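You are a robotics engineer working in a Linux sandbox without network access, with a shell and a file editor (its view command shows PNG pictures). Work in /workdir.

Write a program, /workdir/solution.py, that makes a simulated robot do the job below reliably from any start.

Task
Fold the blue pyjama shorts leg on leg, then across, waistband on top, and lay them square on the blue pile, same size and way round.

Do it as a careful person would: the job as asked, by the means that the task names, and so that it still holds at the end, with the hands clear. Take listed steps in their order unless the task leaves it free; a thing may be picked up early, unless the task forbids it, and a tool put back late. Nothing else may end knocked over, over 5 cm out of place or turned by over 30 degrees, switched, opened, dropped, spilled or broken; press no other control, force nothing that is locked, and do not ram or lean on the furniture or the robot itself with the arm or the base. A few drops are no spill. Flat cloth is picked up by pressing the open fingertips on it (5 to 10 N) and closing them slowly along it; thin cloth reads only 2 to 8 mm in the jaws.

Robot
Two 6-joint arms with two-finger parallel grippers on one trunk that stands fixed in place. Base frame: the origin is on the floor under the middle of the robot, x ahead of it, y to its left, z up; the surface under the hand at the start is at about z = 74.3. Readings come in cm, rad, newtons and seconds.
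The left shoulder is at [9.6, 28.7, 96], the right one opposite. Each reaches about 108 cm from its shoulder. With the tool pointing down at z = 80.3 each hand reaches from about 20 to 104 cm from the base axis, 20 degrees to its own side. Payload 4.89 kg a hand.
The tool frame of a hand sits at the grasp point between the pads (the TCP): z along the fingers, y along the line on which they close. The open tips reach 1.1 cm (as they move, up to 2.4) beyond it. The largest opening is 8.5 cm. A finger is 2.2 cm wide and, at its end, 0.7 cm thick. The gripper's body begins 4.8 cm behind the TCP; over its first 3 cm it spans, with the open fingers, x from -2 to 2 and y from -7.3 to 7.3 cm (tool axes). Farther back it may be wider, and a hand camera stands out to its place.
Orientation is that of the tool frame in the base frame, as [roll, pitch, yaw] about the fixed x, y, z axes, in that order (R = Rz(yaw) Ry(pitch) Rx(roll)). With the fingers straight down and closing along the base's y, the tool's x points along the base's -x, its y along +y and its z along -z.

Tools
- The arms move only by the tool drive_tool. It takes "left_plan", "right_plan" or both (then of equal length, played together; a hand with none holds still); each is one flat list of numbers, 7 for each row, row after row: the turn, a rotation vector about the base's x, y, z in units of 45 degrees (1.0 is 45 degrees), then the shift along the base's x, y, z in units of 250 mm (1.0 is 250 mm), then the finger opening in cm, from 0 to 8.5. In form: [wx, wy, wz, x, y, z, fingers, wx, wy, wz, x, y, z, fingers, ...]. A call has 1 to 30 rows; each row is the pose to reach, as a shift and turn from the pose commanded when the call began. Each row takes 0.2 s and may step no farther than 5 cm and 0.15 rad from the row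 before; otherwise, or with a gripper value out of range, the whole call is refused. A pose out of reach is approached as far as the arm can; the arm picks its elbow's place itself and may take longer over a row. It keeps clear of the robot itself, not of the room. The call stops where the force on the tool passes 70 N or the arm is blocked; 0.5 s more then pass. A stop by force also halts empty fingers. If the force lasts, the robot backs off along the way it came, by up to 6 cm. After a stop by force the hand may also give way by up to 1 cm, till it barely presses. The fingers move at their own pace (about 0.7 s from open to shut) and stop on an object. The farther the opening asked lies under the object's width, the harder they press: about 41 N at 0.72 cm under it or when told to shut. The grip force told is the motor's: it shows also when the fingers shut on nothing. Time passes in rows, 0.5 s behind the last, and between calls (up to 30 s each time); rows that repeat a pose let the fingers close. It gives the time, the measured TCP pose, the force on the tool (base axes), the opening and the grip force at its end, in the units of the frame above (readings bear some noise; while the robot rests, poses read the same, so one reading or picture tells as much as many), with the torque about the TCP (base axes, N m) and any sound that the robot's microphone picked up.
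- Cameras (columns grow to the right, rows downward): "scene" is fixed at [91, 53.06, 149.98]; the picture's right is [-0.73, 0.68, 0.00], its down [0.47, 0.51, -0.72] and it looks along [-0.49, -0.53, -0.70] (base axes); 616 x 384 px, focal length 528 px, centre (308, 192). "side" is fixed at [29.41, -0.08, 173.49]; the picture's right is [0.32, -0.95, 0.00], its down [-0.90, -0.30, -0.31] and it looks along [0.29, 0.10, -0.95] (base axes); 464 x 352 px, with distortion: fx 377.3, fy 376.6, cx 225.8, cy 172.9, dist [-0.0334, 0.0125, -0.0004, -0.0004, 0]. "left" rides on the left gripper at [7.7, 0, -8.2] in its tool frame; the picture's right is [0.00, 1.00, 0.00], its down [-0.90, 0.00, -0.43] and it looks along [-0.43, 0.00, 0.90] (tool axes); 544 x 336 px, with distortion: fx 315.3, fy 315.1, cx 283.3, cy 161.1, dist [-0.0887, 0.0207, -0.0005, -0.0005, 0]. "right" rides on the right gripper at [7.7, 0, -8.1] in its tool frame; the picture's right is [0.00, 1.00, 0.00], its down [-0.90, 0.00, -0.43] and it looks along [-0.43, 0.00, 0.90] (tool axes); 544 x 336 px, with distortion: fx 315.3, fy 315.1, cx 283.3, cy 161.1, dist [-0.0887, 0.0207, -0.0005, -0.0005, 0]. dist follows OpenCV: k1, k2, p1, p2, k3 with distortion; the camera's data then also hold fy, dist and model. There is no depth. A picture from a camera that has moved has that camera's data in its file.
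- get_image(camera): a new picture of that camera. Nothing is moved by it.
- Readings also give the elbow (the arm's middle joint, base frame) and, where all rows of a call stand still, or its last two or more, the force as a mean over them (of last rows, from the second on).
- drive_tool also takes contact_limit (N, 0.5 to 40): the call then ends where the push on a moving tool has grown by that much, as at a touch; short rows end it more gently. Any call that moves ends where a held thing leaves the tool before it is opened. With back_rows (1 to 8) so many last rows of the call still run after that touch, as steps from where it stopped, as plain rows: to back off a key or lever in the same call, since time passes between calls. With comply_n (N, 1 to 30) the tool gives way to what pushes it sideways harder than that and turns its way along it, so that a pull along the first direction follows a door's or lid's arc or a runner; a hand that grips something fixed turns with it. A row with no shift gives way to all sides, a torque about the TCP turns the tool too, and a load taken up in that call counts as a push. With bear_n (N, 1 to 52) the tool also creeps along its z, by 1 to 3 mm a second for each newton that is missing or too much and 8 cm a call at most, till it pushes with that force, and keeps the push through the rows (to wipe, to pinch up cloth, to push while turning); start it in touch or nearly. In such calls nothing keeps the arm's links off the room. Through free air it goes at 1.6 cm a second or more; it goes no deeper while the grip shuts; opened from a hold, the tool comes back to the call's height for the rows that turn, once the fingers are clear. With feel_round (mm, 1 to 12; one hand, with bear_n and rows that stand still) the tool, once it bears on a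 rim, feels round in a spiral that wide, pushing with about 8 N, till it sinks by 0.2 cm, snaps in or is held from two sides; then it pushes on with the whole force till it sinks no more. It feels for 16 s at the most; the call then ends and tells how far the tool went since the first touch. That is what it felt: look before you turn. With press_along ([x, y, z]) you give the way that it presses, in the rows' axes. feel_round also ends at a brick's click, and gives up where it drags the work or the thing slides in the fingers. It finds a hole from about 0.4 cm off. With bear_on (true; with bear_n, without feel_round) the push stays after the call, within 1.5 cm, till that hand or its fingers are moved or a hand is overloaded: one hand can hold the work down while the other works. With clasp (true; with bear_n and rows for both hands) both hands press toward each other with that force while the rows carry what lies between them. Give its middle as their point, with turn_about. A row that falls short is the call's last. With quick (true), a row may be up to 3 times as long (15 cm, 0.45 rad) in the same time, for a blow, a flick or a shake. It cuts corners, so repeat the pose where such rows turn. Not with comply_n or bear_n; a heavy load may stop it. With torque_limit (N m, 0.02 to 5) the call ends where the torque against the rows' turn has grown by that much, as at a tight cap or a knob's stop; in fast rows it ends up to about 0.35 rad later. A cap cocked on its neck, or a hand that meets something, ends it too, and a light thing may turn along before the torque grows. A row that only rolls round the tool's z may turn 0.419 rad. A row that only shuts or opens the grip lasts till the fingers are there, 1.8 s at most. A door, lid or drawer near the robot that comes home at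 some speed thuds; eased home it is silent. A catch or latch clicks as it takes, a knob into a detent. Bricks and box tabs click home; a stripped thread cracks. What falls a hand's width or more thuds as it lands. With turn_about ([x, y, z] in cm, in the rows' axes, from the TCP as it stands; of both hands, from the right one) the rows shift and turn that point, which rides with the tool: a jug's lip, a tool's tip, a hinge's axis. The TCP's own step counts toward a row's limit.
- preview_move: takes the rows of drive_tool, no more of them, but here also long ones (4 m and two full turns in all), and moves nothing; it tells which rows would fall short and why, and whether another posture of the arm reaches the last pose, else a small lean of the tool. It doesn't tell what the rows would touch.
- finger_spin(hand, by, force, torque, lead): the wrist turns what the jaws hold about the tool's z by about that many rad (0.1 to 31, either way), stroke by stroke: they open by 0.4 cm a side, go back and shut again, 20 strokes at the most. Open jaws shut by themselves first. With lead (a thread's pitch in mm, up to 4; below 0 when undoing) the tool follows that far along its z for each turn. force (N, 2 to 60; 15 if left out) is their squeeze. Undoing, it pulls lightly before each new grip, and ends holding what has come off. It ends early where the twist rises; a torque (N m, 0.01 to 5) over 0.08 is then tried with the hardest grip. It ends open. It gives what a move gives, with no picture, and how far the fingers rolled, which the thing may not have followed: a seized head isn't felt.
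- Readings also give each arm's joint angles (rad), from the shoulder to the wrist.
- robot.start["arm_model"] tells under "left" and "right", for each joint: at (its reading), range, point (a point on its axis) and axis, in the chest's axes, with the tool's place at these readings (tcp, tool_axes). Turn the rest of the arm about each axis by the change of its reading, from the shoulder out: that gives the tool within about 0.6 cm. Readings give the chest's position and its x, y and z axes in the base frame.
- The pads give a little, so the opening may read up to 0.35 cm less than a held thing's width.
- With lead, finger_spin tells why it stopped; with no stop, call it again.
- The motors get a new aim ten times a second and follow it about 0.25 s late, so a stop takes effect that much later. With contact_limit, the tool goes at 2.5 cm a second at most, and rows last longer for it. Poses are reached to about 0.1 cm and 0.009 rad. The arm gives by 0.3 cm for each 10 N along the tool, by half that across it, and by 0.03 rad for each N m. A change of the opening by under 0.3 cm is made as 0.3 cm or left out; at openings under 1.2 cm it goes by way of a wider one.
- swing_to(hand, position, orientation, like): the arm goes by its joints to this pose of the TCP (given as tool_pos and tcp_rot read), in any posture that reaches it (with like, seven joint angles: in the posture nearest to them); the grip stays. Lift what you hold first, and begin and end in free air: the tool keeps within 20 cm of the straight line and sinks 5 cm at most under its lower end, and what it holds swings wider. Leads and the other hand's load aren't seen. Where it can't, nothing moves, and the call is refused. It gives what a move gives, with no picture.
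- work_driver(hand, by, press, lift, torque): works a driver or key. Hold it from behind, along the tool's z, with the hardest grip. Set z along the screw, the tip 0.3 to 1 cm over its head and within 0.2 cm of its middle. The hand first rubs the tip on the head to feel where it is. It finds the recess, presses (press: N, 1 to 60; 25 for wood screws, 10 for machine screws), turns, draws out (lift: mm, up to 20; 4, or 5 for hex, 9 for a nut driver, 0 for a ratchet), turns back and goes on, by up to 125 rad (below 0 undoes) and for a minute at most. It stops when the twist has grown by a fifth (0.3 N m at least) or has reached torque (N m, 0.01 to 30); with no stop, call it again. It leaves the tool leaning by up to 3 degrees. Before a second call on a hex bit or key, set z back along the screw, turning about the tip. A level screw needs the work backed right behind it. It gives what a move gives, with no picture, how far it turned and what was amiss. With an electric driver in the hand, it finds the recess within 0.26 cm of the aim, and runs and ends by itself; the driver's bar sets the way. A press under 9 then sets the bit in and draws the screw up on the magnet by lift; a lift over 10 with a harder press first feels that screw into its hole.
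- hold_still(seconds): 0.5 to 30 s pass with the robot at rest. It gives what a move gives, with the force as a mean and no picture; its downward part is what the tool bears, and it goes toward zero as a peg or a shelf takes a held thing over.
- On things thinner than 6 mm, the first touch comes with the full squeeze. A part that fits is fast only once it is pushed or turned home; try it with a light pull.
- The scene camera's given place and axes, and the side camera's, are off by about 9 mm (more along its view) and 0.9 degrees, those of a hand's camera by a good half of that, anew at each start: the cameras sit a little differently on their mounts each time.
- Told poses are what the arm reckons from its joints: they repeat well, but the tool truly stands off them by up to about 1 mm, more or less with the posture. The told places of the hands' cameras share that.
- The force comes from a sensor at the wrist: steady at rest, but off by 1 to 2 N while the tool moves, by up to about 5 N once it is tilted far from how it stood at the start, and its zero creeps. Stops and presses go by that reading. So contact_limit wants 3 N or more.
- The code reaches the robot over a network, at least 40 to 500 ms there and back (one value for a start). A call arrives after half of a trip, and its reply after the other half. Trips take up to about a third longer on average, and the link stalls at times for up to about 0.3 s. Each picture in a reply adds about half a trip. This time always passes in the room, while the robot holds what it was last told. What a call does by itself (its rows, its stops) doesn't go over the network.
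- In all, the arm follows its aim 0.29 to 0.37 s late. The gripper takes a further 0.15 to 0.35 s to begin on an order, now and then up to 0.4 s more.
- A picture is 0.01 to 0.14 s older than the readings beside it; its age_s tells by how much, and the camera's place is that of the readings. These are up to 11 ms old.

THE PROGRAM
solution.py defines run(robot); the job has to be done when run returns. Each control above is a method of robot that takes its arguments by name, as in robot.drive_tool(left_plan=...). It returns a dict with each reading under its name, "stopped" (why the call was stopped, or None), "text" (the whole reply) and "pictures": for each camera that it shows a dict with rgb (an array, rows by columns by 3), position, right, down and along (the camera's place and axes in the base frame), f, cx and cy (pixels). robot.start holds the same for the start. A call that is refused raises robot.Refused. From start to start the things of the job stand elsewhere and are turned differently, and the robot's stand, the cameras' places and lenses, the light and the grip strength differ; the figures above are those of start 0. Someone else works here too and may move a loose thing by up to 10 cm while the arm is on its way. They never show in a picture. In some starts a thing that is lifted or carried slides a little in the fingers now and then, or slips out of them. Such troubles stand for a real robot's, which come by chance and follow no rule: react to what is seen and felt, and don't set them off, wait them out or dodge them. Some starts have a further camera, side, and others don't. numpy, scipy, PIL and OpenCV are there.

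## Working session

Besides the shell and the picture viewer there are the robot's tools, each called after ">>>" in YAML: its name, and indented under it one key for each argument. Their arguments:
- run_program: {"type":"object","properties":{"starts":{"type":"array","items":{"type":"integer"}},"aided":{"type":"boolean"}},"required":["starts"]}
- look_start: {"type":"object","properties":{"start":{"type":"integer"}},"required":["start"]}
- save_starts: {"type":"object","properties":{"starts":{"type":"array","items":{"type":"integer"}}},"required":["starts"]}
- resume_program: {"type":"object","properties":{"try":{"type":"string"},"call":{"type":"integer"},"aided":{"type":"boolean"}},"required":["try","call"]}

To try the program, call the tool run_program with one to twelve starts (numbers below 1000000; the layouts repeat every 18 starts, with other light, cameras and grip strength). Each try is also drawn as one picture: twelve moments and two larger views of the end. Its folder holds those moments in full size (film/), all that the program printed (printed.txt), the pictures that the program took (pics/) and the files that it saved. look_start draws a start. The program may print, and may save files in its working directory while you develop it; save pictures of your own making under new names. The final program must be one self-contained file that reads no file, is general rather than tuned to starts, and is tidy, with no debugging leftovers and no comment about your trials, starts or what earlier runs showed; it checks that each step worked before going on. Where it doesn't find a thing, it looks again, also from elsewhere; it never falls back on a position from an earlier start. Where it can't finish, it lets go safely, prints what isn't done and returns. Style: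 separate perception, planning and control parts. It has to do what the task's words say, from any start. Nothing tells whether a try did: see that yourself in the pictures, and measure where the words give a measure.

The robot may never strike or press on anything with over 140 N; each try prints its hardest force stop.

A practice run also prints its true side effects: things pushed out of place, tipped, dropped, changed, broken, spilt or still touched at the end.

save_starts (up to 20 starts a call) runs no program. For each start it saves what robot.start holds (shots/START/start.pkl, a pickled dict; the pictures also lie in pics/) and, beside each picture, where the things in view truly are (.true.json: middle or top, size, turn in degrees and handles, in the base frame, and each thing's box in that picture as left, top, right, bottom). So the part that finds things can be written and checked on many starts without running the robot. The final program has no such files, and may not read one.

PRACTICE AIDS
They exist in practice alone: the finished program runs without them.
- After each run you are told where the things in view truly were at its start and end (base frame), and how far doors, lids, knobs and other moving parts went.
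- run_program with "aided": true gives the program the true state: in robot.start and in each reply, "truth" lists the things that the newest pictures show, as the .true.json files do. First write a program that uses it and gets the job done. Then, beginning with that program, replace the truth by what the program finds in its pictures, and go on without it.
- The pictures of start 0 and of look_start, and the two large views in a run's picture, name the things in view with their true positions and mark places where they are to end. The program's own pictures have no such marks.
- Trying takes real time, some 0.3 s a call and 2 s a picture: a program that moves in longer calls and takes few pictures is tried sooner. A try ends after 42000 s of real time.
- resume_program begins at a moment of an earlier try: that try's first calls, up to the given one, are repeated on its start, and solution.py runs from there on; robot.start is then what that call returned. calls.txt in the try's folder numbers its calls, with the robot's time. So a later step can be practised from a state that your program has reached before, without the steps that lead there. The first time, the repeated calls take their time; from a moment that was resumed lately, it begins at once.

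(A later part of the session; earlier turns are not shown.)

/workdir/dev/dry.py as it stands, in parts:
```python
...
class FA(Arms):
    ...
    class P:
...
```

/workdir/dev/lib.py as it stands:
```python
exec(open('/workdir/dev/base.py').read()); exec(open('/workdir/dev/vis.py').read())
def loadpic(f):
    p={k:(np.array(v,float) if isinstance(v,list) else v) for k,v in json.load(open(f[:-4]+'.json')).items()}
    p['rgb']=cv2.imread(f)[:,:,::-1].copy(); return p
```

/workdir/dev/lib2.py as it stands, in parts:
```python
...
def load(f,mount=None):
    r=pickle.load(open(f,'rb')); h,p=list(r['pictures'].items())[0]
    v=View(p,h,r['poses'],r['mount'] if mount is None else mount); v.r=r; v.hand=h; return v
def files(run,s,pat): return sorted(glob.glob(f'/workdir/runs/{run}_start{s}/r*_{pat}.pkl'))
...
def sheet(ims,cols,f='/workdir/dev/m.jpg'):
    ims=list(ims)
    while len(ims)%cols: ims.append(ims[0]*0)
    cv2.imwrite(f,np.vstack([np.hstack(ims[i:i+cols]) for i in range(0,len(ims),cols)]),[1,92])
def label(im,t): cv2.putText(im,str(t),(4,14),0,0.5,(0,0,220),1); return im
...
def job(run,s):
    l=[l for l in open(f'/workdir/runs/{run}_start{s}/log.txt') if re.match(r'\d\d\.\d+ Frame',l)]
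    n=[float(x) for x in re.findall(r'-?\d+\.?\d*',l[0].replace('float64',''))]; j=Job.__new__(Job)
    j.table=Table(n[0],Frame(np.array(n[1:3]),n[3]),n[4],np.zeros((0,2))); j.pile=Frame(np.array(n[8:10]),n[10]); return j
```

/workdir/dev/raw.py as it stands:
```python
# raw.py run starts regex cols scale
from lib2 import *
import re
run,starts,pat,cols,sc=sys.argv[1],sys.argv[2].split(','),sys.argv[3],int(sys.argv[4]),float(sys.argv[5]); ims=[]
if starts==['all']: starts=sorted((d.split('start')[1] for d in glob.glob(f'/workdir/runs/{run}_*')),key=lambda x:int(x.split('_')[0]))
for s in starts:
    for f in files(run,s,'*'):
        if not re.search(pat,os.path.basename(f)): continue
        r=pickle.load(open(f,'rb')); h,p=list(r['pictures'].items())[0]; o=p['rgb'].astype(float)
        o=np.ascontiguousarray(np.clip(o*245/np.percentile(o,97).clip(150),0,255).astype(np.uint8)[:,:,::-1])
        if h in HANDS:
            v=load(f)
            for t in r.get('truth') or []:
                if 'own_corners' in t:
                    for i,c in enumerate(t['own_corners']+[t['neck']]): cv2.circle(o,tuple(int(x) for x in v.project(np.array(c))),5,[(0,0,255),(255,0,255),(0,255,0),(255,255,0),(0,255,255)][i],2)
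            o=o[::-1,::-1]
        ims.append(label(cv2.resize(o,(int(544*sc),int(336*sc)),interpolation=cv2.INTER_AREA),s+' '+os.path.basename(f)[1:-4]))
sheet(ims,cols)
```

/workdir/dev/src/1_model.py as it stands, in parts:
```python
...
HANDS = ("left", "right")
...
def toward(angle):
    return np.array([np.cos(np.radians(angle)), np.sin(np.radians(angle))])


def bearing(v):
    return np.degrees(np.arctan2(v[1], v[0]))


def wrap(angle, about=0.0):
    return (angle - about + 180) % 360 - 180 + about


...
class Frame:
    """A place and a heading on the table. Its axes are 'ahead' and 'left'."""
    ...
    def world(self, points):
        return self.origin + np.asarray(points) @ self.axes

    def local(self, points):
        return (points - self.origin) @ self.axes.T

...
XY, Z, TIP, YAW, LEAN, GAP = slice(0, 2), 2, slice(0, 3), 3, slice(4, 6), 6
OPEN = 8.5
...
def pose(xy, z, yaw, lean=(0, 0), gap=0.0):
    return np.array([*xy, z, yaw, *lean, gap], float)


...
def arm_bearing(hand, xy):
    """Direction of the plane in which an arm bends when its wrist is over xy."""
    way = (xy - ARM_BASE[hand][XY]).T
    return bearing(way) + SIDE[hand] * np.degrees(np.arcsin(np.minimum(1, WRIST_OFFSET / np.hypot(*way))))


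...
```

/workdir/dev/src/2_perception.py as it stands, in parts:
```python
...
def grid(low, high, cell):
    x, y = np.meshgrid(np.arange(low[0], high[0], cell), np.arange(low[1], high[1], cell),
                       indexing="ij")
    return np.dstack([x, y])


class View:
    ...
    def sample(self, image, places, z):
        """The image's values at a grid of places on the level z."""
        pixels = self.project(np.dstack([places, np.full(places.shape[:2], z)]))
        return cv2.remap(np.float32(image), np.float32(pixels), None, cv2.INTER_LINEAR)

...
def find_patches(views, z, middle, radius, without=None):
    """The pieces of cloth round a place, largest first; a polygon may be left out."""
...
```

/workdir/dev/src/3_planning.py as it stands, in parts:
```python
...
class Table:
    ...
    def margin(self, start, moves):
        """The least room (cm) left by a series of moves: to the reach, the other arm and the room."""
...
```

View /workdir/dev/m1.jpg

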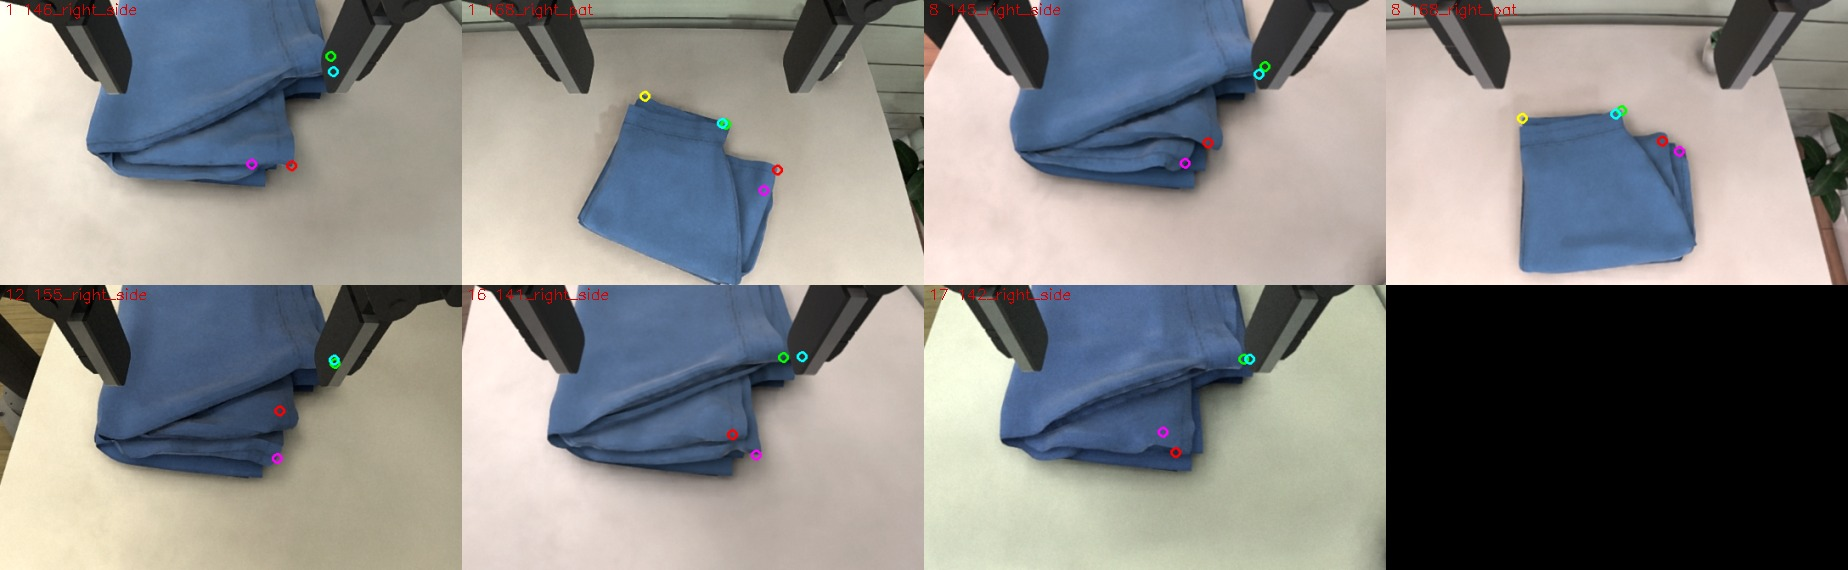

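View /workdir/dev/m.jpg

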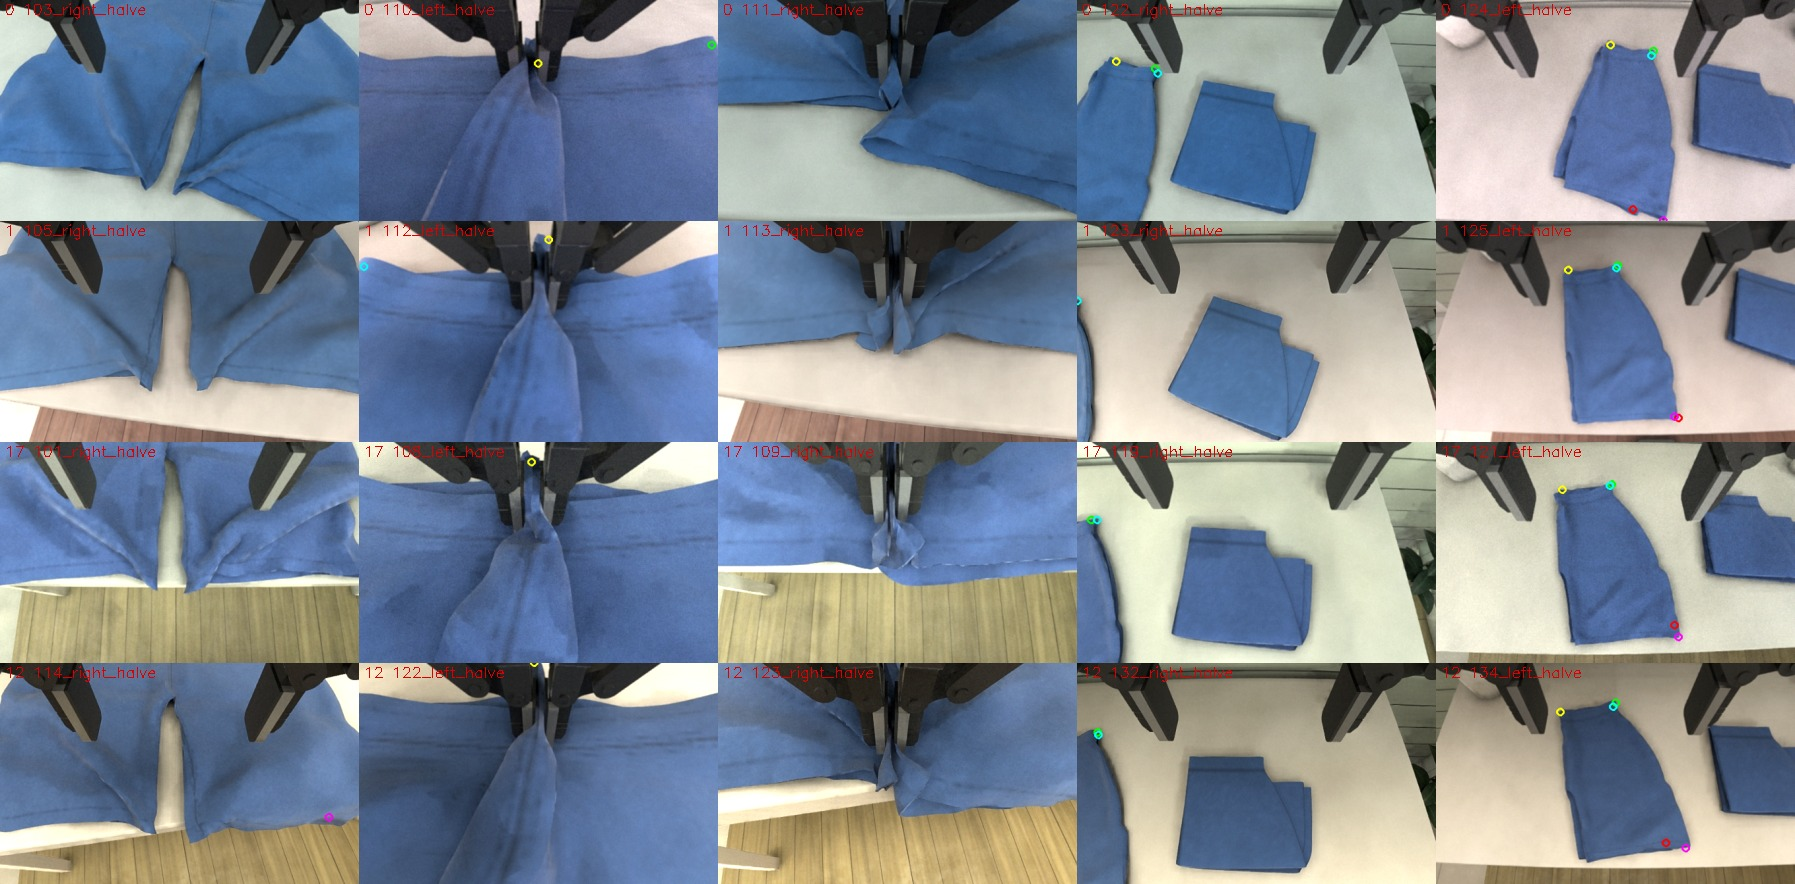

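```bash
cd /workdir/dev
ls ../runs/032_start5 | grep pkl | tr '\n' ' '; python raw.py 032 0,3,5,9,11 'right_lowest' 8 0.42
```

```text
r002_left_survey.pkl r003_right_survey.pkl r005_left_survey.pkl r006_right_survey.pkl r008_left_survey.pkl r009_right_survey.pkl r017_left_survey.pkl r018_right_survey.pkl r020_left_survey.pkl r021_right_survey.pkl r024_left_survey.pkl r025_right_survey.pkl r027_left_survey.pkl r028_right_survey.pkl r030_left_survey.pkl r031_right_survey.pkl r034_left_survey.pkl r035_right_survey.pkl r037_left_pick.pkl r050_right_lowest.pkl r052_right_lowest.pkl r068_left_wide.pkl r070_left_wide.pkl r086_left_open.pkl r088_left_join.pkl r089_right_join.pkl r100_left_join.pkl r102_right_halve.pkl r110_left_halve.pkl r111_right_halve.pkl r121_right_halve.pkl r123_left_halve.pkl r128_left_pick.pkl r130_left_pick.pkl r132_left_pick.pkl r142_right_lowest.pkl r144_right_lowest.pkl r158_left_wide.pkl r160_left_wide.pkl r174_right_wide.pkl r176_right_wide.pkl r192_left_wide.pkl r201_left_pick.pkl r212_right_lowest.pkl r214_right_lowest.pkl r227_left_wide.pkl r229_left_wide.pkl r243_right_wide.pkl r245_right_wide.pkl r258_left_wide.pkl r260_left_wide.pkl r275_right_wide.pkl r277_right_wide.pkl r296_left_pick.pkl r308_right_lowest.pkl r310_right_lowest.pkl r326_left_wide.pkl r328_left_wide.pkl r343_right_wide.pkl r345_right_wide.pkl r361_left_wide.pkl r363_left_wide.pkl r376_right_wide.pkl r385_left_pick.pkl r398_right_lowest.pkl r400_right_lowest.pkl r415_left_wide.pkl r417_left_wide.pkl r433_right_wide.pkl 
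```

View /workdir/dev/m.jpg

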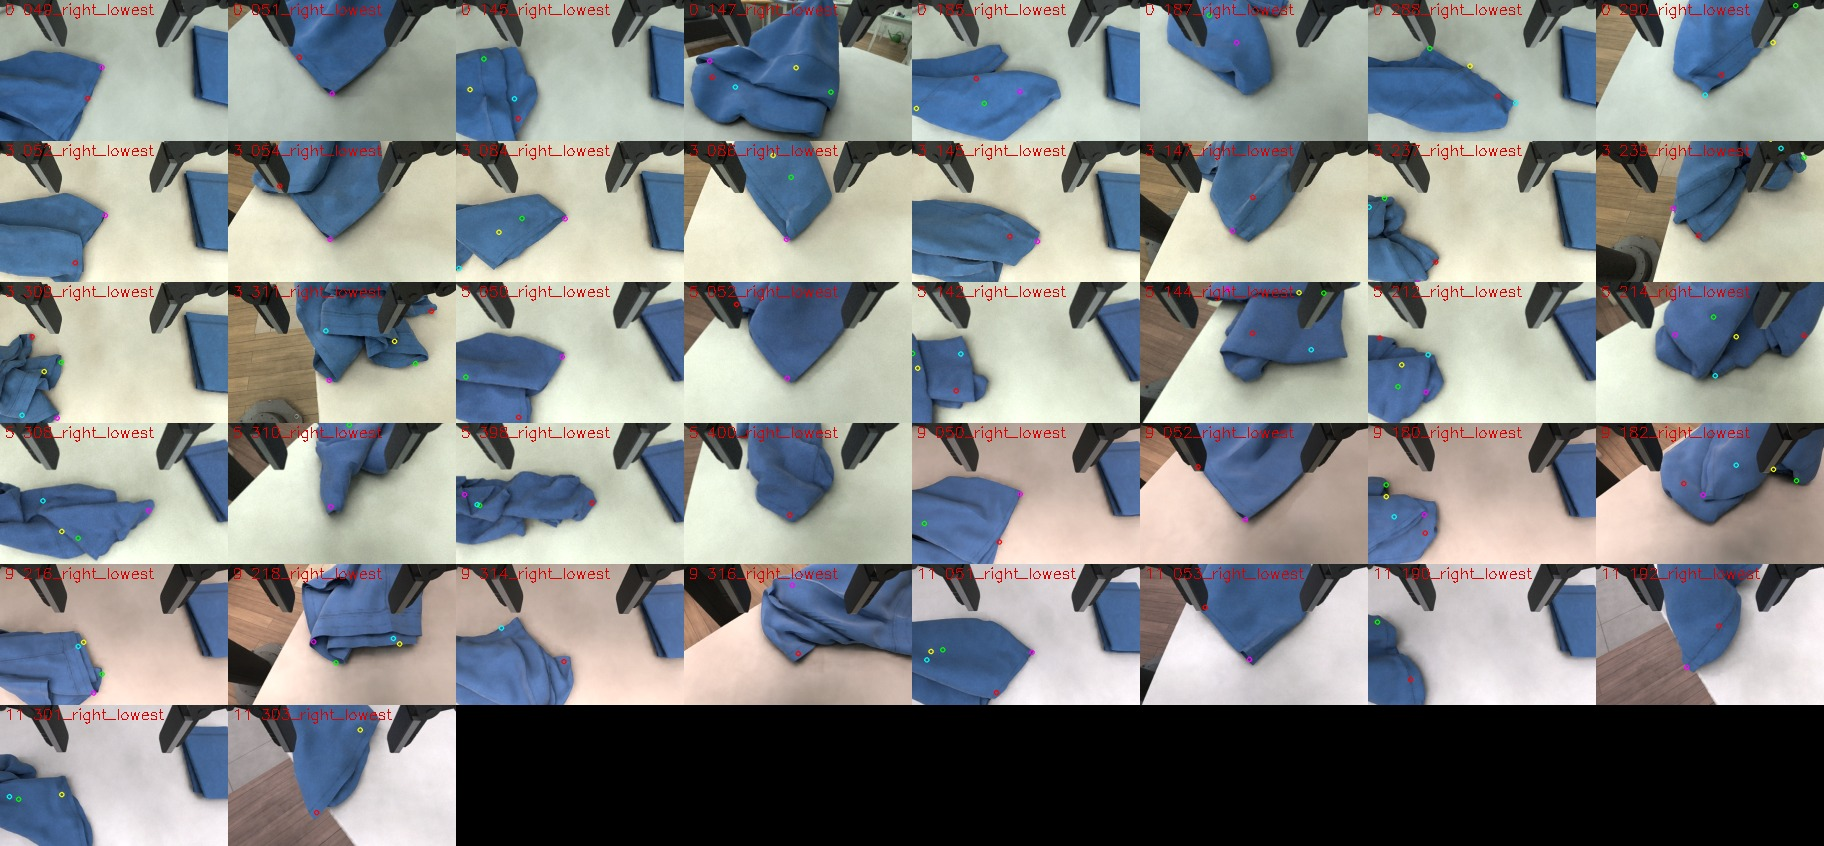

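```bash
cd /workdir/dev; cat > t10.py <<'E'
from lib2 import *
log=lambda *a:None
import lib2; lib2.log=log
ims=[]
for run in ('030','031','032'):
  for d in sorted(glob.glob(f'/workdir/runs/{run}_*'),key=lambda d:int(d.split('start')[1].split('_')[0])):
    s=d.split('start')[1]; F=files(run,s,'right_halve')
    if len(F)<3: continue
    j=job(run,s); h,g=load(F[0]),load(F[1]); P=g.r['poses']; line=bearing(P['left'][XY]-P['right'][XY])
    fr=Frame(P['right'][XY],line); p=find_patches([h],j.table.z+.4,fr.origin,(20,20)); pts=fr.local(np.vstack([q.points for q in p]))
    e=[pts[np.abs(pts[:,1]-y)<.5,0].min() if (np.abs(pts[:,1]-y)<.5).any() else np.nan for y in (6,4,-4,-6)]
    print(run,s,'twist',[round(wrap(2*(P[k][YAW]-line))/2) for k in HANDS],'lean',[np.round(P[k][LEAN]) for k in HANDS],'hem',np.round(e,1))
    L=grid((-9,-12),(12,12),.07); im=h.sample(h.rgb,fr.world(L),j.table.z+.4); im=im/np.median(h.rgb[h.cloth>0],0)*(.35,.45,.7); o=np.ascontiguousarray(np.clip(im*255,0,255).astype(np.uint8)[::-1,::-1,::-1])
    for sd in (1,-1):
        q=fr.local(P['right'][XY]+sd*4.25*toward(P['right'][YAW]+90)); cv2.circle(o,tuple(int(x) for x in (((12,12)-q)/.07)[::-1]),6,(0,0,255),2)
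    ims.append(label(o,run+':'+s))
sheet(ims,5)
E
python t10.py
```

```text
032 0 twist [0, 15] lean [array([19., -7.]), array([10., -0.])] hem [-4.3 -4.  -3.6 -3.9]
032 1 twist [0, 0] lean [array([10.,  1.]), array([0., 0.])] hem [-2.5 -2.8 -3.2 -3. ]
032 3 twist [0, 0] lean [array([ 0., -1.]), array([1., 0.])] hem [-3.4 -3.4 -3.1 -2.5]
032 5 twist [0, 0] lean [array([10., -1.]), array([-0., -0.])] hem [-2.5 -2.7 -2.9 -2.7]
032 6 twist [-1, 0] lean [array([-0.,  0.]), array([-0.,  0.])] hem [-3.  -2.9 -2.2 -2. ]
032 8 twist [0, 0] lean [array([-0.,  0.]), array([ 0., -0.])] hem [-2.9 -2.6 -2.9 -3. ]
032 9 twist [0, 0] lean [array([ 1., -0.]), array([ 1., -0.])] hem [-2.3 -2.4 -3.6 -3.3]
032 11 twist [0, 0] lean [array([0., 0.]), array([-0.,  0.])] hem [-4.1 -3.  -3.7 -4.2]
032 12 twist [0, 0] lean [array([10., -0.]), array([-0.,  0.])] hem [-2.5 -2.9 -3.8 -3. ]
032 16 twist [0, 15] lean [array([10.,  0.]), array([10.,  3.])] hem [-2.  -2.7 -2.5 -2.2]
032 17 twist [0, 0] lean [array([10., -1.]), array([-10.,   1.])] hem [-2.2 -2.6 -3.5 -3.1]
```

View /workdir/dev/m.jpg

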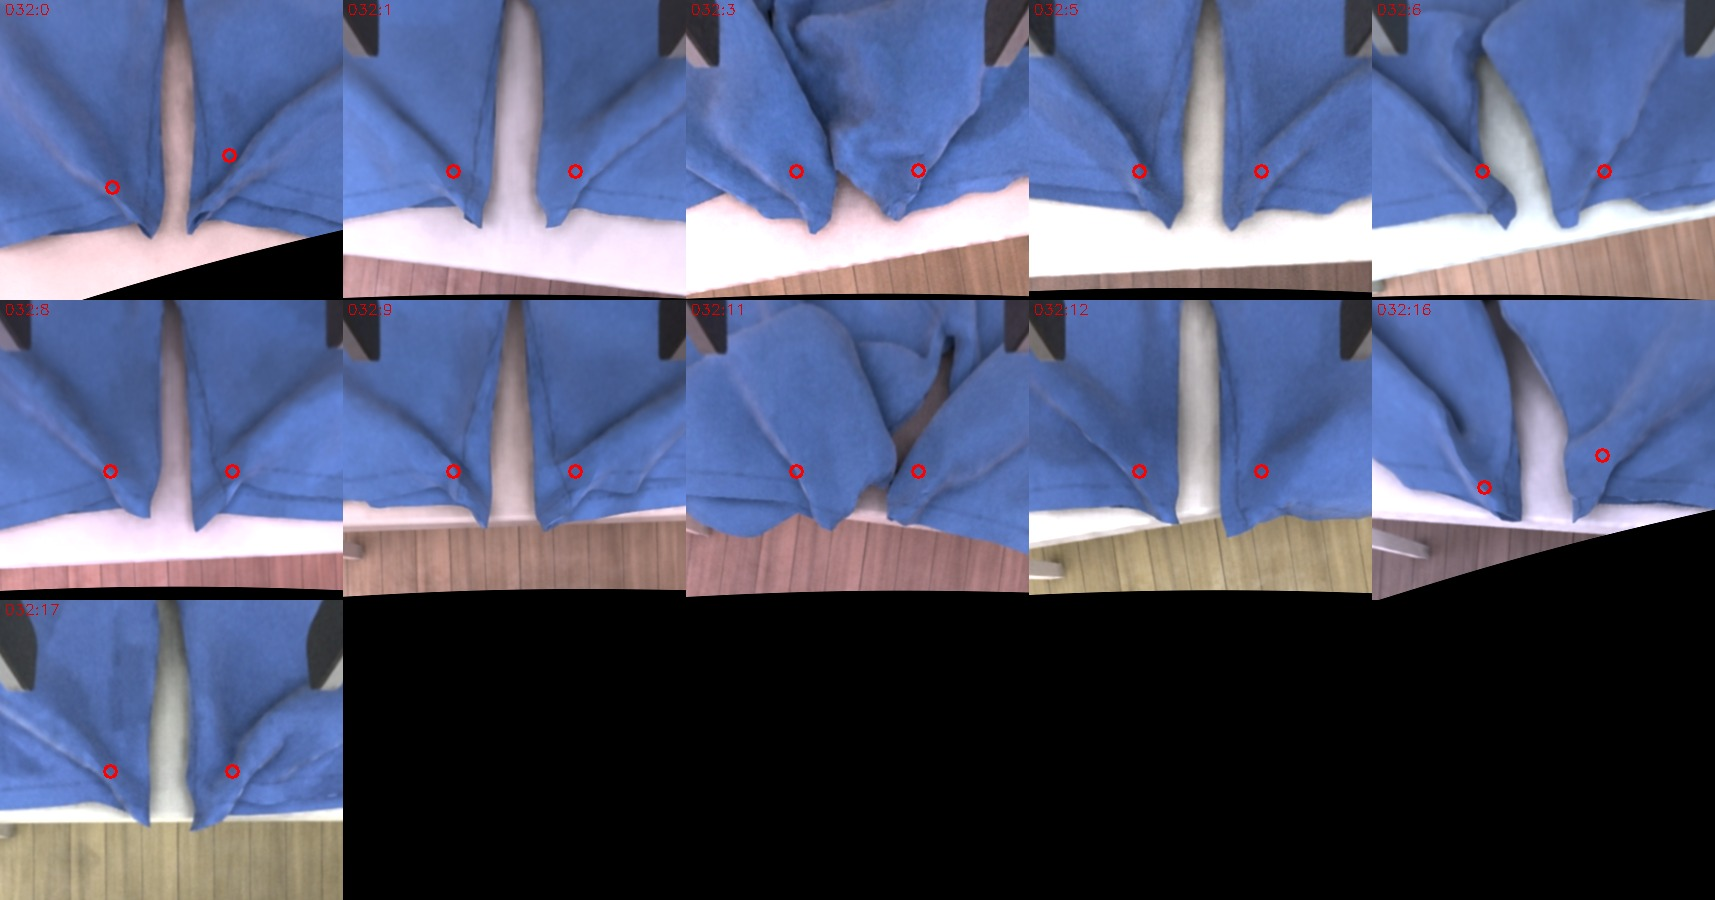

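```bash
cd /workdir/dev; cat ed.py dry.py; cat > t11.py <<'E'
from lib2 import *
for s in ('0','16','1'):
    F=files('032',s,'right_halve'); j=job('032',s); P=load(F[1]).r['poses']; line=bearing(P['left'][XY]-P['right'][XY]); print(s,P,line,j.table.front)
    for fl,fr in product((0,180),(0,180)):
      print('flip',fl,fr)
      for ll in (-10,0,10,20,30,40,50):
        row=[]
        for lr in (-40,-30,-20,-10,0,10,20,30,40):
            g={h:pose(P[h][XY],P[h][Z],wrap(line+f,arm_bearing(h,P[h][XY])),l*toward(line),OPEN) for h,l,f in (('left',ll,fl),('right',lr,fr))}
            row.append(j.table.margin(g,[g]))
        print(ll,np.round(row,1))
E
python t11.py
```

```text
def sub(f,a,b,n=1):
    s=open(f).read(); assert a in s,(f,a); open(f,'w').write(s.replace(a,b,n))
def cut(f,a,b,new=''):
    s=open(f).read(); i=s.index(a); j=s.index(b,i) if b else len(s); open(f,'w').write(s[:i]+new+s[j:])
M,P,L,C,T=['/workdir/dev/src/'+x for x in ('1_model.py','2_perception.py','3_planning.py','4_control.py','5_task.py')]
# kinematic dry run: fake robot + fake perception, on measured layouts.  dry.py N [layouts]
from lib2 import *
import builtins,inspect,traceback; builtins.log=lambda *a: None
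LAY={0:((27.1,-6.3),-3.5,(93.8,65.6),(71.8,-14.6),-14.5),1:((28.7,-10.8),-3,(94.9,60.4),(77.8,-22),-22.4),2:((24.9,-23.9),1,(85.5,54.8),(68.3,-22),12),4:((53.3,-10.5),-2,(116.3,65.6),(90.6,-11.6),15.4),6:((43.6,-28),-2,(106.6,46.3),(84.3,-29.3),12.8),7:((25.6,-11.6),-5.5,(95.4,61.5),(60.6,-16.2),-8.3),12:((51.9,-18),5,(105.3,60.3),(93,-14.7),5.2),13:((23.5,-16.4),-0.5,(86,62.6),(60.4,-16.8),7),14:((30.7,-21.3),6,(84.3,59.1),(67.7,-17.5),29.7),15:((37.1,-20.9),1.5,(97,61.3),(73.4,-19.6),15.7),16:((40.2,13.9),-2.5,(104.3,86),(87.6,5.8),-13.8),17:((49.7,-20.2),-5.5,(117.7,53),(95.7,-26.9),-8.4)}
N=sum([[n]*k for n,k in (('upper',9),('elbow',4),('fore',9),('w1',4),('w2',4),('tool',5),('knuck',4),('cam',2))],[])
def why(s,start,moves):
    rows=interpolate(start,[{**start,**moves[0]},*moves[1:]],6); l,r=[Posture(h,rows[h]) for h in HANDS]
    ap=distance(l.balls[:,:,None],r.balls[:,None])-l.radii[:,None]-r.radii; i,a,b=np.unravel_index(ap.argmin(),ap.shape)
    return f"m{s.margin(start,moves):.1f} apart {ap.min():.1f}@{i}/{len(ap)} {N[a]}-{N[b]} str {l.stretch.min():.0f}-{l.stretch.max():.1f} {r.stretch.min():.0f}-{r.stretch.max():.1f} roll {abs(l.roll).max():.0f} {abs(r.roll).max():.0f} low {min((x.balls[...,2]-x.radii).min() for x in (l,r))-s.z:.1f}"
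old=Table.choose; OUT=[]; WHY=['']
def choose(s,start,options):
    seen=[]
    try: return old(s,start,(seen.append(o) or o for o in options))
    except Setback: WHY[0]=why(s,start,max(seen,key=lambda m:s.margin(start,m))) if seen else 'none'; raise
Table.choose=choose
class FA(Arms):
    def __init__(s): s.P={'left':pose((55,30),105,0,gap=8.5),'right':pose((55,-30),105,0,gap=8.5)}; s.holding=set(); s.t=0; s.robot=s; s.gap={h:8.5 for h in HANDS}; s.reading={'stopped':None}; s.slip=1e9; s.empty=None
    def drive_tool(s,**k):
        for h in k: s.P[h[:-5]][GAP]=0
        return s.reading
    poses=property(lambda s:{h:p.copy() for h,p in s.P.items()})
    def _drive(s,rows,**k):
        n=len(next(iter(rows.values())))
        if s.t>s.slip and s.holding: s.slip=1e9; s.empty=rng.choice(sorted(s.holding)); n=rng.integers(1,n+1); rows={h:r[:n] for h,r in rows.items()}
        mv=[{h:r[i] for h,r in rows.items()} for i in range(n)]
        if s.T.margin(s.P,mv)<-1: OUT.append("\n    MARGIN "+'/'.join(f.function for f in inspect.stack(0)[1:4])+' '+why(s.T,s.P,mv))
        for h,r in rows.items():
            t,a=tool_frame(np.vstack([s.P[h],r])); assert distance(t[1:],t[:-1]).max()<5 and Rotation.from_matrix(a[1:]@a[:-1].transpose(0,2,1)).magnitude().max()<.15 and n<=30
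            s.P[h]=pose_of_tool(h,*tool_frame(r[-1]),r[-1,GAP]); s.gap[h]=r[-1,GAP]
        s.t+=len(r)*.2+.7
    def thickness(s,h): return 0 if h==s.empty else .4
    def look(s,h): s.t+=.4
    def push(s,h): return max(0,(s.floor-s.P[h][Z])/.03)
    floor=74.3
    def feel(s,m):
        for h in m: s.P[h][Z]=s.floor
    def tighten(s,longest,slack):
        l,r=s.P.values(); w=unit(l[XY]-r[XY]); d=min(longest,s.taut.pop(0))-s.span
        s.move({h:shifted(p,SIDE[h]*w*d/2) for h,p in s.P.items()},step=.5)
def setup(n,jit):
    o,hd,pl,pc,yaw=LAY[n]; j=Job.__new__(Job); j.arms=FA(); d=jit*rng.uniform(-2,2,2); j.pile=Frame(np.array(pc)+d,yaw); f=Frame(np.array(o)+d,hd)
    j.table=Table(74,f,71,pickle.load(open('lay.pkl','rb'))[n][1]+d); j.Q=[]; j.arms.T=j.table; j.near=place_workspace(j.table); j.seen_at=f.world((21,24))
    class P:
        whole=True; middle=j.seen_at
        def corner(s,outward,near=None): return Corner(near if near is not None else j.near.world(j.Q.pop(0)),wrap(outward+180+(near is None)*jit*rng.normal()*20),90)
        sharp_corner=corner
    j.S=[]; j.cloth_beside_pile=lambda *a:[(j.S.pop(0) or P)() if j.S else P()]
    return j,f
find_pile=lambda *a:None
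import lib2; lib2.find_pile=find_pile; lib2.find_patches=lambda *a:[1]; lib2.lies_square=lambda *a:True
def patch(fr,poly,mirror=True):
    poly=np.array(poly,float)
    if mirror: poly=np.vstack([poly,poly[::-1]*(1,-1)])
    G=grid((-60,-40),(5,40),.2); m=np.zeros(G.shape[:2],np.uint8); cv2.fillPoly(m,[np.int32((poly+(60,40))[:,::-1]/.2)],1)
    return Patch(fr.world(G[m>0]),fr.world(trace(poly)),True)
TENT=[(0,19),(-4,19),(-17,23),(-21,31),(-33,15),(-23,0)]
oph=lib2.place_halving; END=[0]
def ph(*a): r=oph(*a); END[0]=r[0]; return r
lib2.place_halving=ph
if __name__=='__main__':
  for n,seed in product(map(int,sys.argv[2:]) if sys.argv[2:] else LAY,eval(sys.argv[1])):
    rng=np.random.default_rng(100*seed+n); jit=seed>0; R=lambda *s:jit*rng.normal(size=len(s))*s
    builtins.V=dict(tail=((28, 9, 2.5), (26, 5.5, 2.5), (32, 4.5, 4)),join=[((8, 15, 11, 10), (1, 9, 8, 25)),((16,14,14,10),(6,9,12,25),(1,5,7,32))][(n+seed)%2],lean=45,force=14,off=((3,3),(3,9)))
    j,f=setup(n,jit); a=j.arms; OUT.clear(); WHY[0]=''; builtins.log=lambda *x: OUT.append(x[1:]) if x[0] in('# ahead','# halving') else None
    if seed>=100: a.slip=rng.uniform(10,165)
    try:
      try:
        st=place_open_lay(j.table,j.pile); OUT+=[f.local(st.world((-57,0))),round(st.heading-f.heading)]
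        j.Q=[(16,-3)+R(3,6)]; j.S=[lambda:patch(f.moved(31,24),[(0,10),(-20,10)])]; j.pick_up()
        a.taut=[42+R(4)[0],64,38+R(1)[0]]; j.Q=[(3,8)+R(2,6)]; taut=j.hold_wide(); w=st.moved(*((-8,1,0)+R(1.5,.5,2))); j.S=[lambda:patch(w,TENT)]; r=j.lay_open(taut)
        e=max(-47,1.5-f.local(w.origin)[0])-1.5; c=abs(R(4)[0]); w2=place_joint(j.table,w).moved(-1.5,0,R(4)[0]).moved(-e-c)
        j.S=[None,None,lambda:patch(w2,[(0,19),(-4,19),(-25,27),(e+c,25),(e+c,0)])]; r=j.join_legs(*r)
        j.S=[lambda:patch(END[0].moved(23,2),[(0,0),(0,-18.5),(-4,-18.5),(-21,-26),(-48,-27),(-45,0)],False)]; r=j.fold_leg_on_leg(*r)
        j.fold_on_to_pile(*r); j.inspect_pile(); OUT.append(round(a.t)); a.slip=1e9
        j.let_go(); a.floor=78; j.S=[lambda:patch(f.moved(31,24),[(0,2),(-2,2)]),lambda:patch(j.near.moved(35,-6),[(0,10),(-35,10)])]; op=j.check_pile
        def tl(): a.floor=74.3; op()
        j.check_pile=tl; j.Q=[(16,-3)]; j.pick_up()
      except Setback as e:
        if 'no cloth' not in str(e): raise
        OUT.append(('slip',a.empty,traceback.extract_tb(e.__traceback__)[1].name)); j.let_go(); j.look_down('left',j.seen_at,55)
      print(n,seed,'ok',*OUT)
    except Setback as e:
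        print(n,seed,'FAIL',e,*OUT,[t.name for t in traceback.extract_tb(e.__traceback__)][1:5],WHY[0])
0 {'left': array([ 72.84,  19.48,  75.11, -18.65,  19.06,  -6.76,   0.  ]), 'right': array([38.1 , 31.38, 74.86, -3.57, 10.31, -0.44,  0.  ])} -18.917922958727466 Frame(origin=array([27.18, -6.34]), heading=-3.5)
flip 0 0
-10 [ 1.3  2.5  2.9  3.9  2.7  0.6 -0.8 -1.5 -2. ]
0 [-2.9 -0.3  1.2  2.6  4.   1.9  0.1 -0.9 -1.4]
10 [-7.4 -4.4 -0.8  0.5  2.   2.6  0.6 -0.6 -1.1]
20 [-9.5 -6.6 -2.5 -1.3  0.6  2.   0.6 -0.7 -1.2]
30 [-9.7 -7.1 -4.  -2.5 -1.2  1.4  0.1 -1.1 -1.6]
40 [-10.3  -7.2  -4.9  -2.8  -1.8  -0.7  -1.   -1.9  -2.2]
50 [-10.9  -7.2  -5.   -3.4  -2.8  -2.8  -2.8  -3.   -3.3]
flip 0 180
-10 [-0.9  1.1  2.9  3.9  2.7  0.6 -0.8 -1.5 -2. ]
0 [-2.9 -0.3  1.2  2.6  4.   1.9  0.1 -0.9 -1.4]
10 [-7.4 -4.4 -0.8  0.5  2.   2.6  0.6 -0.6 -1.1]
20 [-9.5 -6.6 -2.5 -1.3  0.6  2.   0.6 -0.7 -1.2]
30 [-9.7 -7.1 -4.  -2.5 -2.1 -1.   0.1 -1.1 -1.6]
40 [-10.3  -7.2  -5.8  -6.7  -6.   -4.3  -2.7  -1.9  -2.2]
50 [-10.9  -7.2  -8.5  -8.3  -7.   -5.4  -3.6  -3.   -3.3]
flip 180 0
-10 [-0.3 -0.3 -0.3 -0.3 -0.3 -0.3 -0.8 -1.5 -2. ]
0 [-2.9 -0.3 -0.2 -0.2 -0.2 -0.2 -0.2 -0.9 -1.4]
10 [-7.4 -4.4 -0.8 -0.  -0.  -0.  -0.  -0.6 -1.1]
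20 [-9.5 -6.6 -2.5 -1.3  0.   0.   0.  -0.7 -1.2]
30 [-9.7 -7.1 -4.  -2.5 -1.2 -0.  -0.  -1.1 -1.6]
40 [-10.3  -7.2  -4.9  -2.8  -1.8  -0.1  -1.   -1.9  -2.2]
50 [-10.9  -7.2  -5.   -3.4  -2.1  -1.2  -2.5  -3.   -3.3]
flip 180 180
-10 [-0.9 -0.3 -0.3 -0.3 -0.3 -0.3 -0.8 -1.5 -2. ]
0 [-2.9 -0.3 -0.2 -0.2 -0.2 -0.2 -0.2 -0.9 -1.4]
10 [-7.4 -4.4 -0.8 -0.  -0.  -0.  -0.  -0.6 -1.1]
20 [-9.5 -6.6 -2.5 -1.3  0.   0.   0.  -0.7 -1.2]
30 [-9.7 -7.1 -4.  -2.5 -2.1 -1.  -0.  -1.1 -1.6]
40 [-10.3  -7.2  -5.8  -6.7  -6.   -4.3  -2.7  -1.9  -2.2]
50 [-10.9  -7.2  -8.5  -8.3  -7.   -5.4  -3.6  -3.   -3.3]
16 {'left': array([77.56, 43.54, 74.1 ,  1.98,  9.91,  0.38,  0.  ]), 'right': array([44.68, 42.51, 74.18, 16.97,  9.74,  2.64,  0.  ])} 1.7891647223661482 Frame(origin=array([40.24, 13.78]), heading=-2.5)
flip 0 0
-10 [-9.7 -7.1 -4.6 -2.3 -0.1  1.5  0.8  0.8 -0.9]
0 [-9.7 -7.1 -4.6 -2.3 -0.1  1.7  1.7  1.1 -0.9]
10 [-9.7 -8.  -4.6 -2.3 -0.1  1.7  2.3  1.1 -0.9]
20 [-10.3  -9.1  -5.9  -2.3  -1.    1.6   2.3   1.1  -0.9]
30 [-10.9  -9.6  -7.4  -4.4  -2.2  -0.2   1.    1.   -0.9]
40 [-11.6  -9.7  -8.1  -5.9  -3.9  -2.2  -1.   -1.   -1. ]
50 [-10.3  -9.5  -8.1  -6.6  -5.1  -3.6  -3.1  -3.1  -3.1]
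flip 0 180
-10 [-9.7 -7.1 -4.6 -2.3 -0.1  1.5  0.8  0.8  1.6]
0 [-9.7 -7.1 -4.6 -2.3 -0.1  1.7  1.7  1.4  1.9]
10 [-9.7 -8.  -4.6 -2.3 -0.1  1.7  2.3  1.7  2. ]
20 [-10.3  -9.1  -5.9  -2.3  -1.    0.2   1.4   1.6   1.9]
30 [-10.9  -9.6  -7.4  -4.4  -4.8  -4.4  -3.   -1.2   0.6]
40 [-11.6  -9.7  -8.1  -7.   -8.3  -7.6  -6.4  -4.5  -2.5]
50 [-10.3  -9.5  -8.1  -8.8  -8.8  -7.8  -6.   -4.4  -3.1]
flip 180 0
-10 [-9.7 -7.1 -4.6 -2.3 -0.5 -0.5 -0.5 -0.5 -0.9]
0 [-9.7 -7.1 -4.6 -2.3 -0.4 -0.4 -0.4 -0.4 -0.9]
10 [-9.7 -8.  -4.6 -2.3 -0.3 -0.3 -0.3 -0.3 -0.9]
20 [-10.3  -9.1  -5.9  -2.3  -1.   -0.2  -0.2  -0.2  -0.9]
30 [-10.9  -9.6  -7.4  -4.4  -2.2  -0.2  -0.2  -0.2  -0.9]
40 [-11.6  -9.7  -8.1  -5.9  -3.9  -2.2  -0.5  -0.3  -0.9]
50 [-10.3  -9.5  -8.1  -6.6  -5.1  -3.6  -2.2  -0.8  -0.9]
flip 180 180
-10 [-9.7 -7.1 -4.6 -2.3 -0.5 -0.5 -0.5 -0.5 -0.5]
0 [-9.7 -7.1 -4.6 -2.3 -0.4 -0.4 -0.4 -0.4 -0.4]
10 [-9.7 -8.  -4.6 -2.3 -0.3 -0.3 -0.3 -0.3 -0.3]
20 [-10.3  -9.1  -5.9  -2.3  -1.   -0.2  -0.2  -0.2  -0.2]
30 [-10.9  -9.6  -7.4  -4.4  -4.8  -4.4  -3.   -1.2  -0.2]
40 [-11.6  -9.7  -8.1  -7.   -8.3  -7.6  -6.4  -4.5  -2.5]
50 [-10.3  -9.5  -8.1  -8.8  -8.8  -7.8  -6.   -4.4  -2.8]
1 {'left': array([76.27, 34.48, 74.93,  3.69, 10.07,  0.56,  0.  ]), 'right': array([38.45, 32.14, 74.82,  3.19,  0.11,  0.04,  0.  ])} 3.5425672858084534 Frame(origin=array([ 28.73, -10.67]), heading=-3.0)
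flip 0 0
-10 [ 1.9  3.4  3.9  3.6  1.9  0.2 -2.  -3.4 -3.9]
0 [-2.5  0.4  3.9  4.2  3.1  1.6 -0.6 -2.4 -3.3]
10 [-7.4 -3.9  0.7  4.2  3.8  2.1 -0.  -1.8 -2.9]
20 [-10.7  -6.2  -1.8   2.3   2.9   2.1   0.   -1.8  -2.9]
30 [-10.4  -6.8  -3.4  -0.1   1.    1.   -0.5  -2.3  -3.2]
40 [-9.6 -6.7 -4.3 -1.8 -1.  -1.  -1.8 -3.3 -3.9]
50 [-10.1  -6.   -4.3  -3.1  -3.1  -3.1  -3.7  -4.7  -4.9]
flip 0 180
-10 [-1.1  0.9  2.8  3.6  1.9  0.2 -2.  -3.4 -3.9]
0 [-2.5  0.4  2.8  4.2  3.1  1.6 -0.6 -2.4 -3.3]
10 [-7.4 -3.9  0.7  4.2  3.8  2.1 -0.  -1.8 -2.9]
20 [-10.7  -6.2  -1.8   2.3   2.8   2.1   0.   -1.8  -2.9]
30 [-10.4  -6.8  -3.4  -2.3  -1.9  -0.6  -0.5  -2.3  -3.2]
40 [-9.6 -6.7 -6.5 -7.  -5.7 -3.9 -2.1 -3.3 -3.9]
50 [-10.1  -8.5  -9.6  -8.7  -6.7  -4.6  -3.7  -4.7  -4.9]
flip 180 0
-10 [-2.2 -2.2 -2.2 -2.2 -2.2 -2.2 -2.2 -3.4 -3.9]
0 [-2.5 -2.1 -2.1 -2.1 -2.1 -2.1 -2.1 -2.4 -3.3]
10 [-7.4 -3.9 -2.1 -2.1 -2.1 -2.1 -2.1 -2.1 -2.9]
20 [-10.7  -6.2  -2.1  -2.1  -2.1  -2.1  -2.1  -2.1  -2.9]
30 [-10.4  -6.8  -3.4  -2.1  -2.1  -2.1  -2.1  -2.3  -3.2]
40 [-9.6 -6.7 -4.3 -2.1 -2.1 -2.1 -2.1 -3.3 -3.9]
50 [-10.1  -6.   -4.3  -2.5  -2.2  -2.2  -3.7  -4.7  -4.9]
flip 180 180
-10 [-2.2 -2.2 -2.2 -2.2 -2.2 -2.2 -2.2 -3.4 -3.9]
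0 [-2.5 -2.1 -2.1 -2.1 -2.1 -2.1 -2.1 -2.4 -3.3]
10 [-7.4 -3.9 -2.1 -2.1 -2.1 -2.1 -2.1 -2.1 -2.9]
20 [-10.7  -6.2  -2.1  -2.1  -2.1  -2.1  -2.1  -2.1  -2.9]
30 [-10.4  -6.8  -3.4  -2.3  -2.1  -2.1  -2.1  -2.3  -3.2]
40 [-9.6 -6.7 -6.5 -7.  -5.7 -3.9 -2.1 -3.3 -3.9]
50 [-10.1  -8.5  -9.6  -8.7  -6.7  -4.6  -3.7  -4.7  -4.9]
```

```bash
cd /workdir/dev; cat o.py | head -30; ls ../runs/006_start51 | head -60 | tr '\n' ' '
```

```text
# ortho montage: o.py run tag cols x0 x1 y0 y1 res [starts]
import sys,glob; sys.path.insert(0,'/workdir/dev')
from lib import *
run,tags,cols=sys.argv[1],sys.argv[2].split(','),int(sys.argv[3]); x0,x1,y0,y1,res=map(float,sys.argv[4:9]); ims=[]
ds=sorted(glob.glob(f'/workdir/runs/{run}_*'),key=lambda d:int(d.split('start')[1].split('_')[0]))
for d in ds:
    s=d.split('start')[1]
    if sys.argv[9:] and s not in sys.argv[9:]: continue
    for tag in tags:
      for f in sorted(glob.glob(d+f'/r*_{tag}.pkl')):
        r=pickle.load(open(f,'rb')); p=list(r['pictures'].values())[0]
        o=ortho(p,75,x0,x1,y0,y1,res).astype(float); o=np.clip(o*245/np.percentile(o.reshape(-1,3),85,axis=0),0,255).astype(np.uint8)[:,:,::-1].copy()
        for t in r.get('truth',[]):
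            if 'own_corners' in t:
                for i,c in enumerate(t['own_corners']+[t['neck']]): cv2.circle(o,(int((c[1]-y0)/res),int((c[0]-x0)/res)),3,[(0,0,255),(0,0,255),(0,255,0),(0,255,0),(0,255,255)][i],1)
        o=np.ascontiguousarray(o[::-1,::-1]); cv2.putText(o,s+' '+tag,(4,14),0,0.5,(0,0,200),1); ims.append(o)
while len(ims)%cols: ims.append(ims[0]*0)
cv2.imwrite('/workdir/dev/m.jpg',np.vstack([np.hstack(ims[i:i+cols]) for i in range(0,len(ims),cols)]),[1,92])
calls.txt film film.png log.txt pics printed.txt r000_right_hang.pkl r001_right_tip.pkl r002_left_tip.pkl r003_left_lay1.pkl r004_scene_.pkl r005_left_layAB.pkl r006_scene_.pkl r007_left_layWW.pkl r008_left_pinch1.pkl r009_right_pinch1.pkl r010_scene_hang1.pkl r011_left_fold1.pkl r012_left_pinch2.pkl r013_right_pinch2.pkl r014_scene_hang2.pkl r015_right_down.pkl r016_right_end.pkl solution.py 
```

```bash
cd /workdir/dev; python o.py 006 layWW 6 35 110 -22 55 0.27
```

```text
(no output)
```

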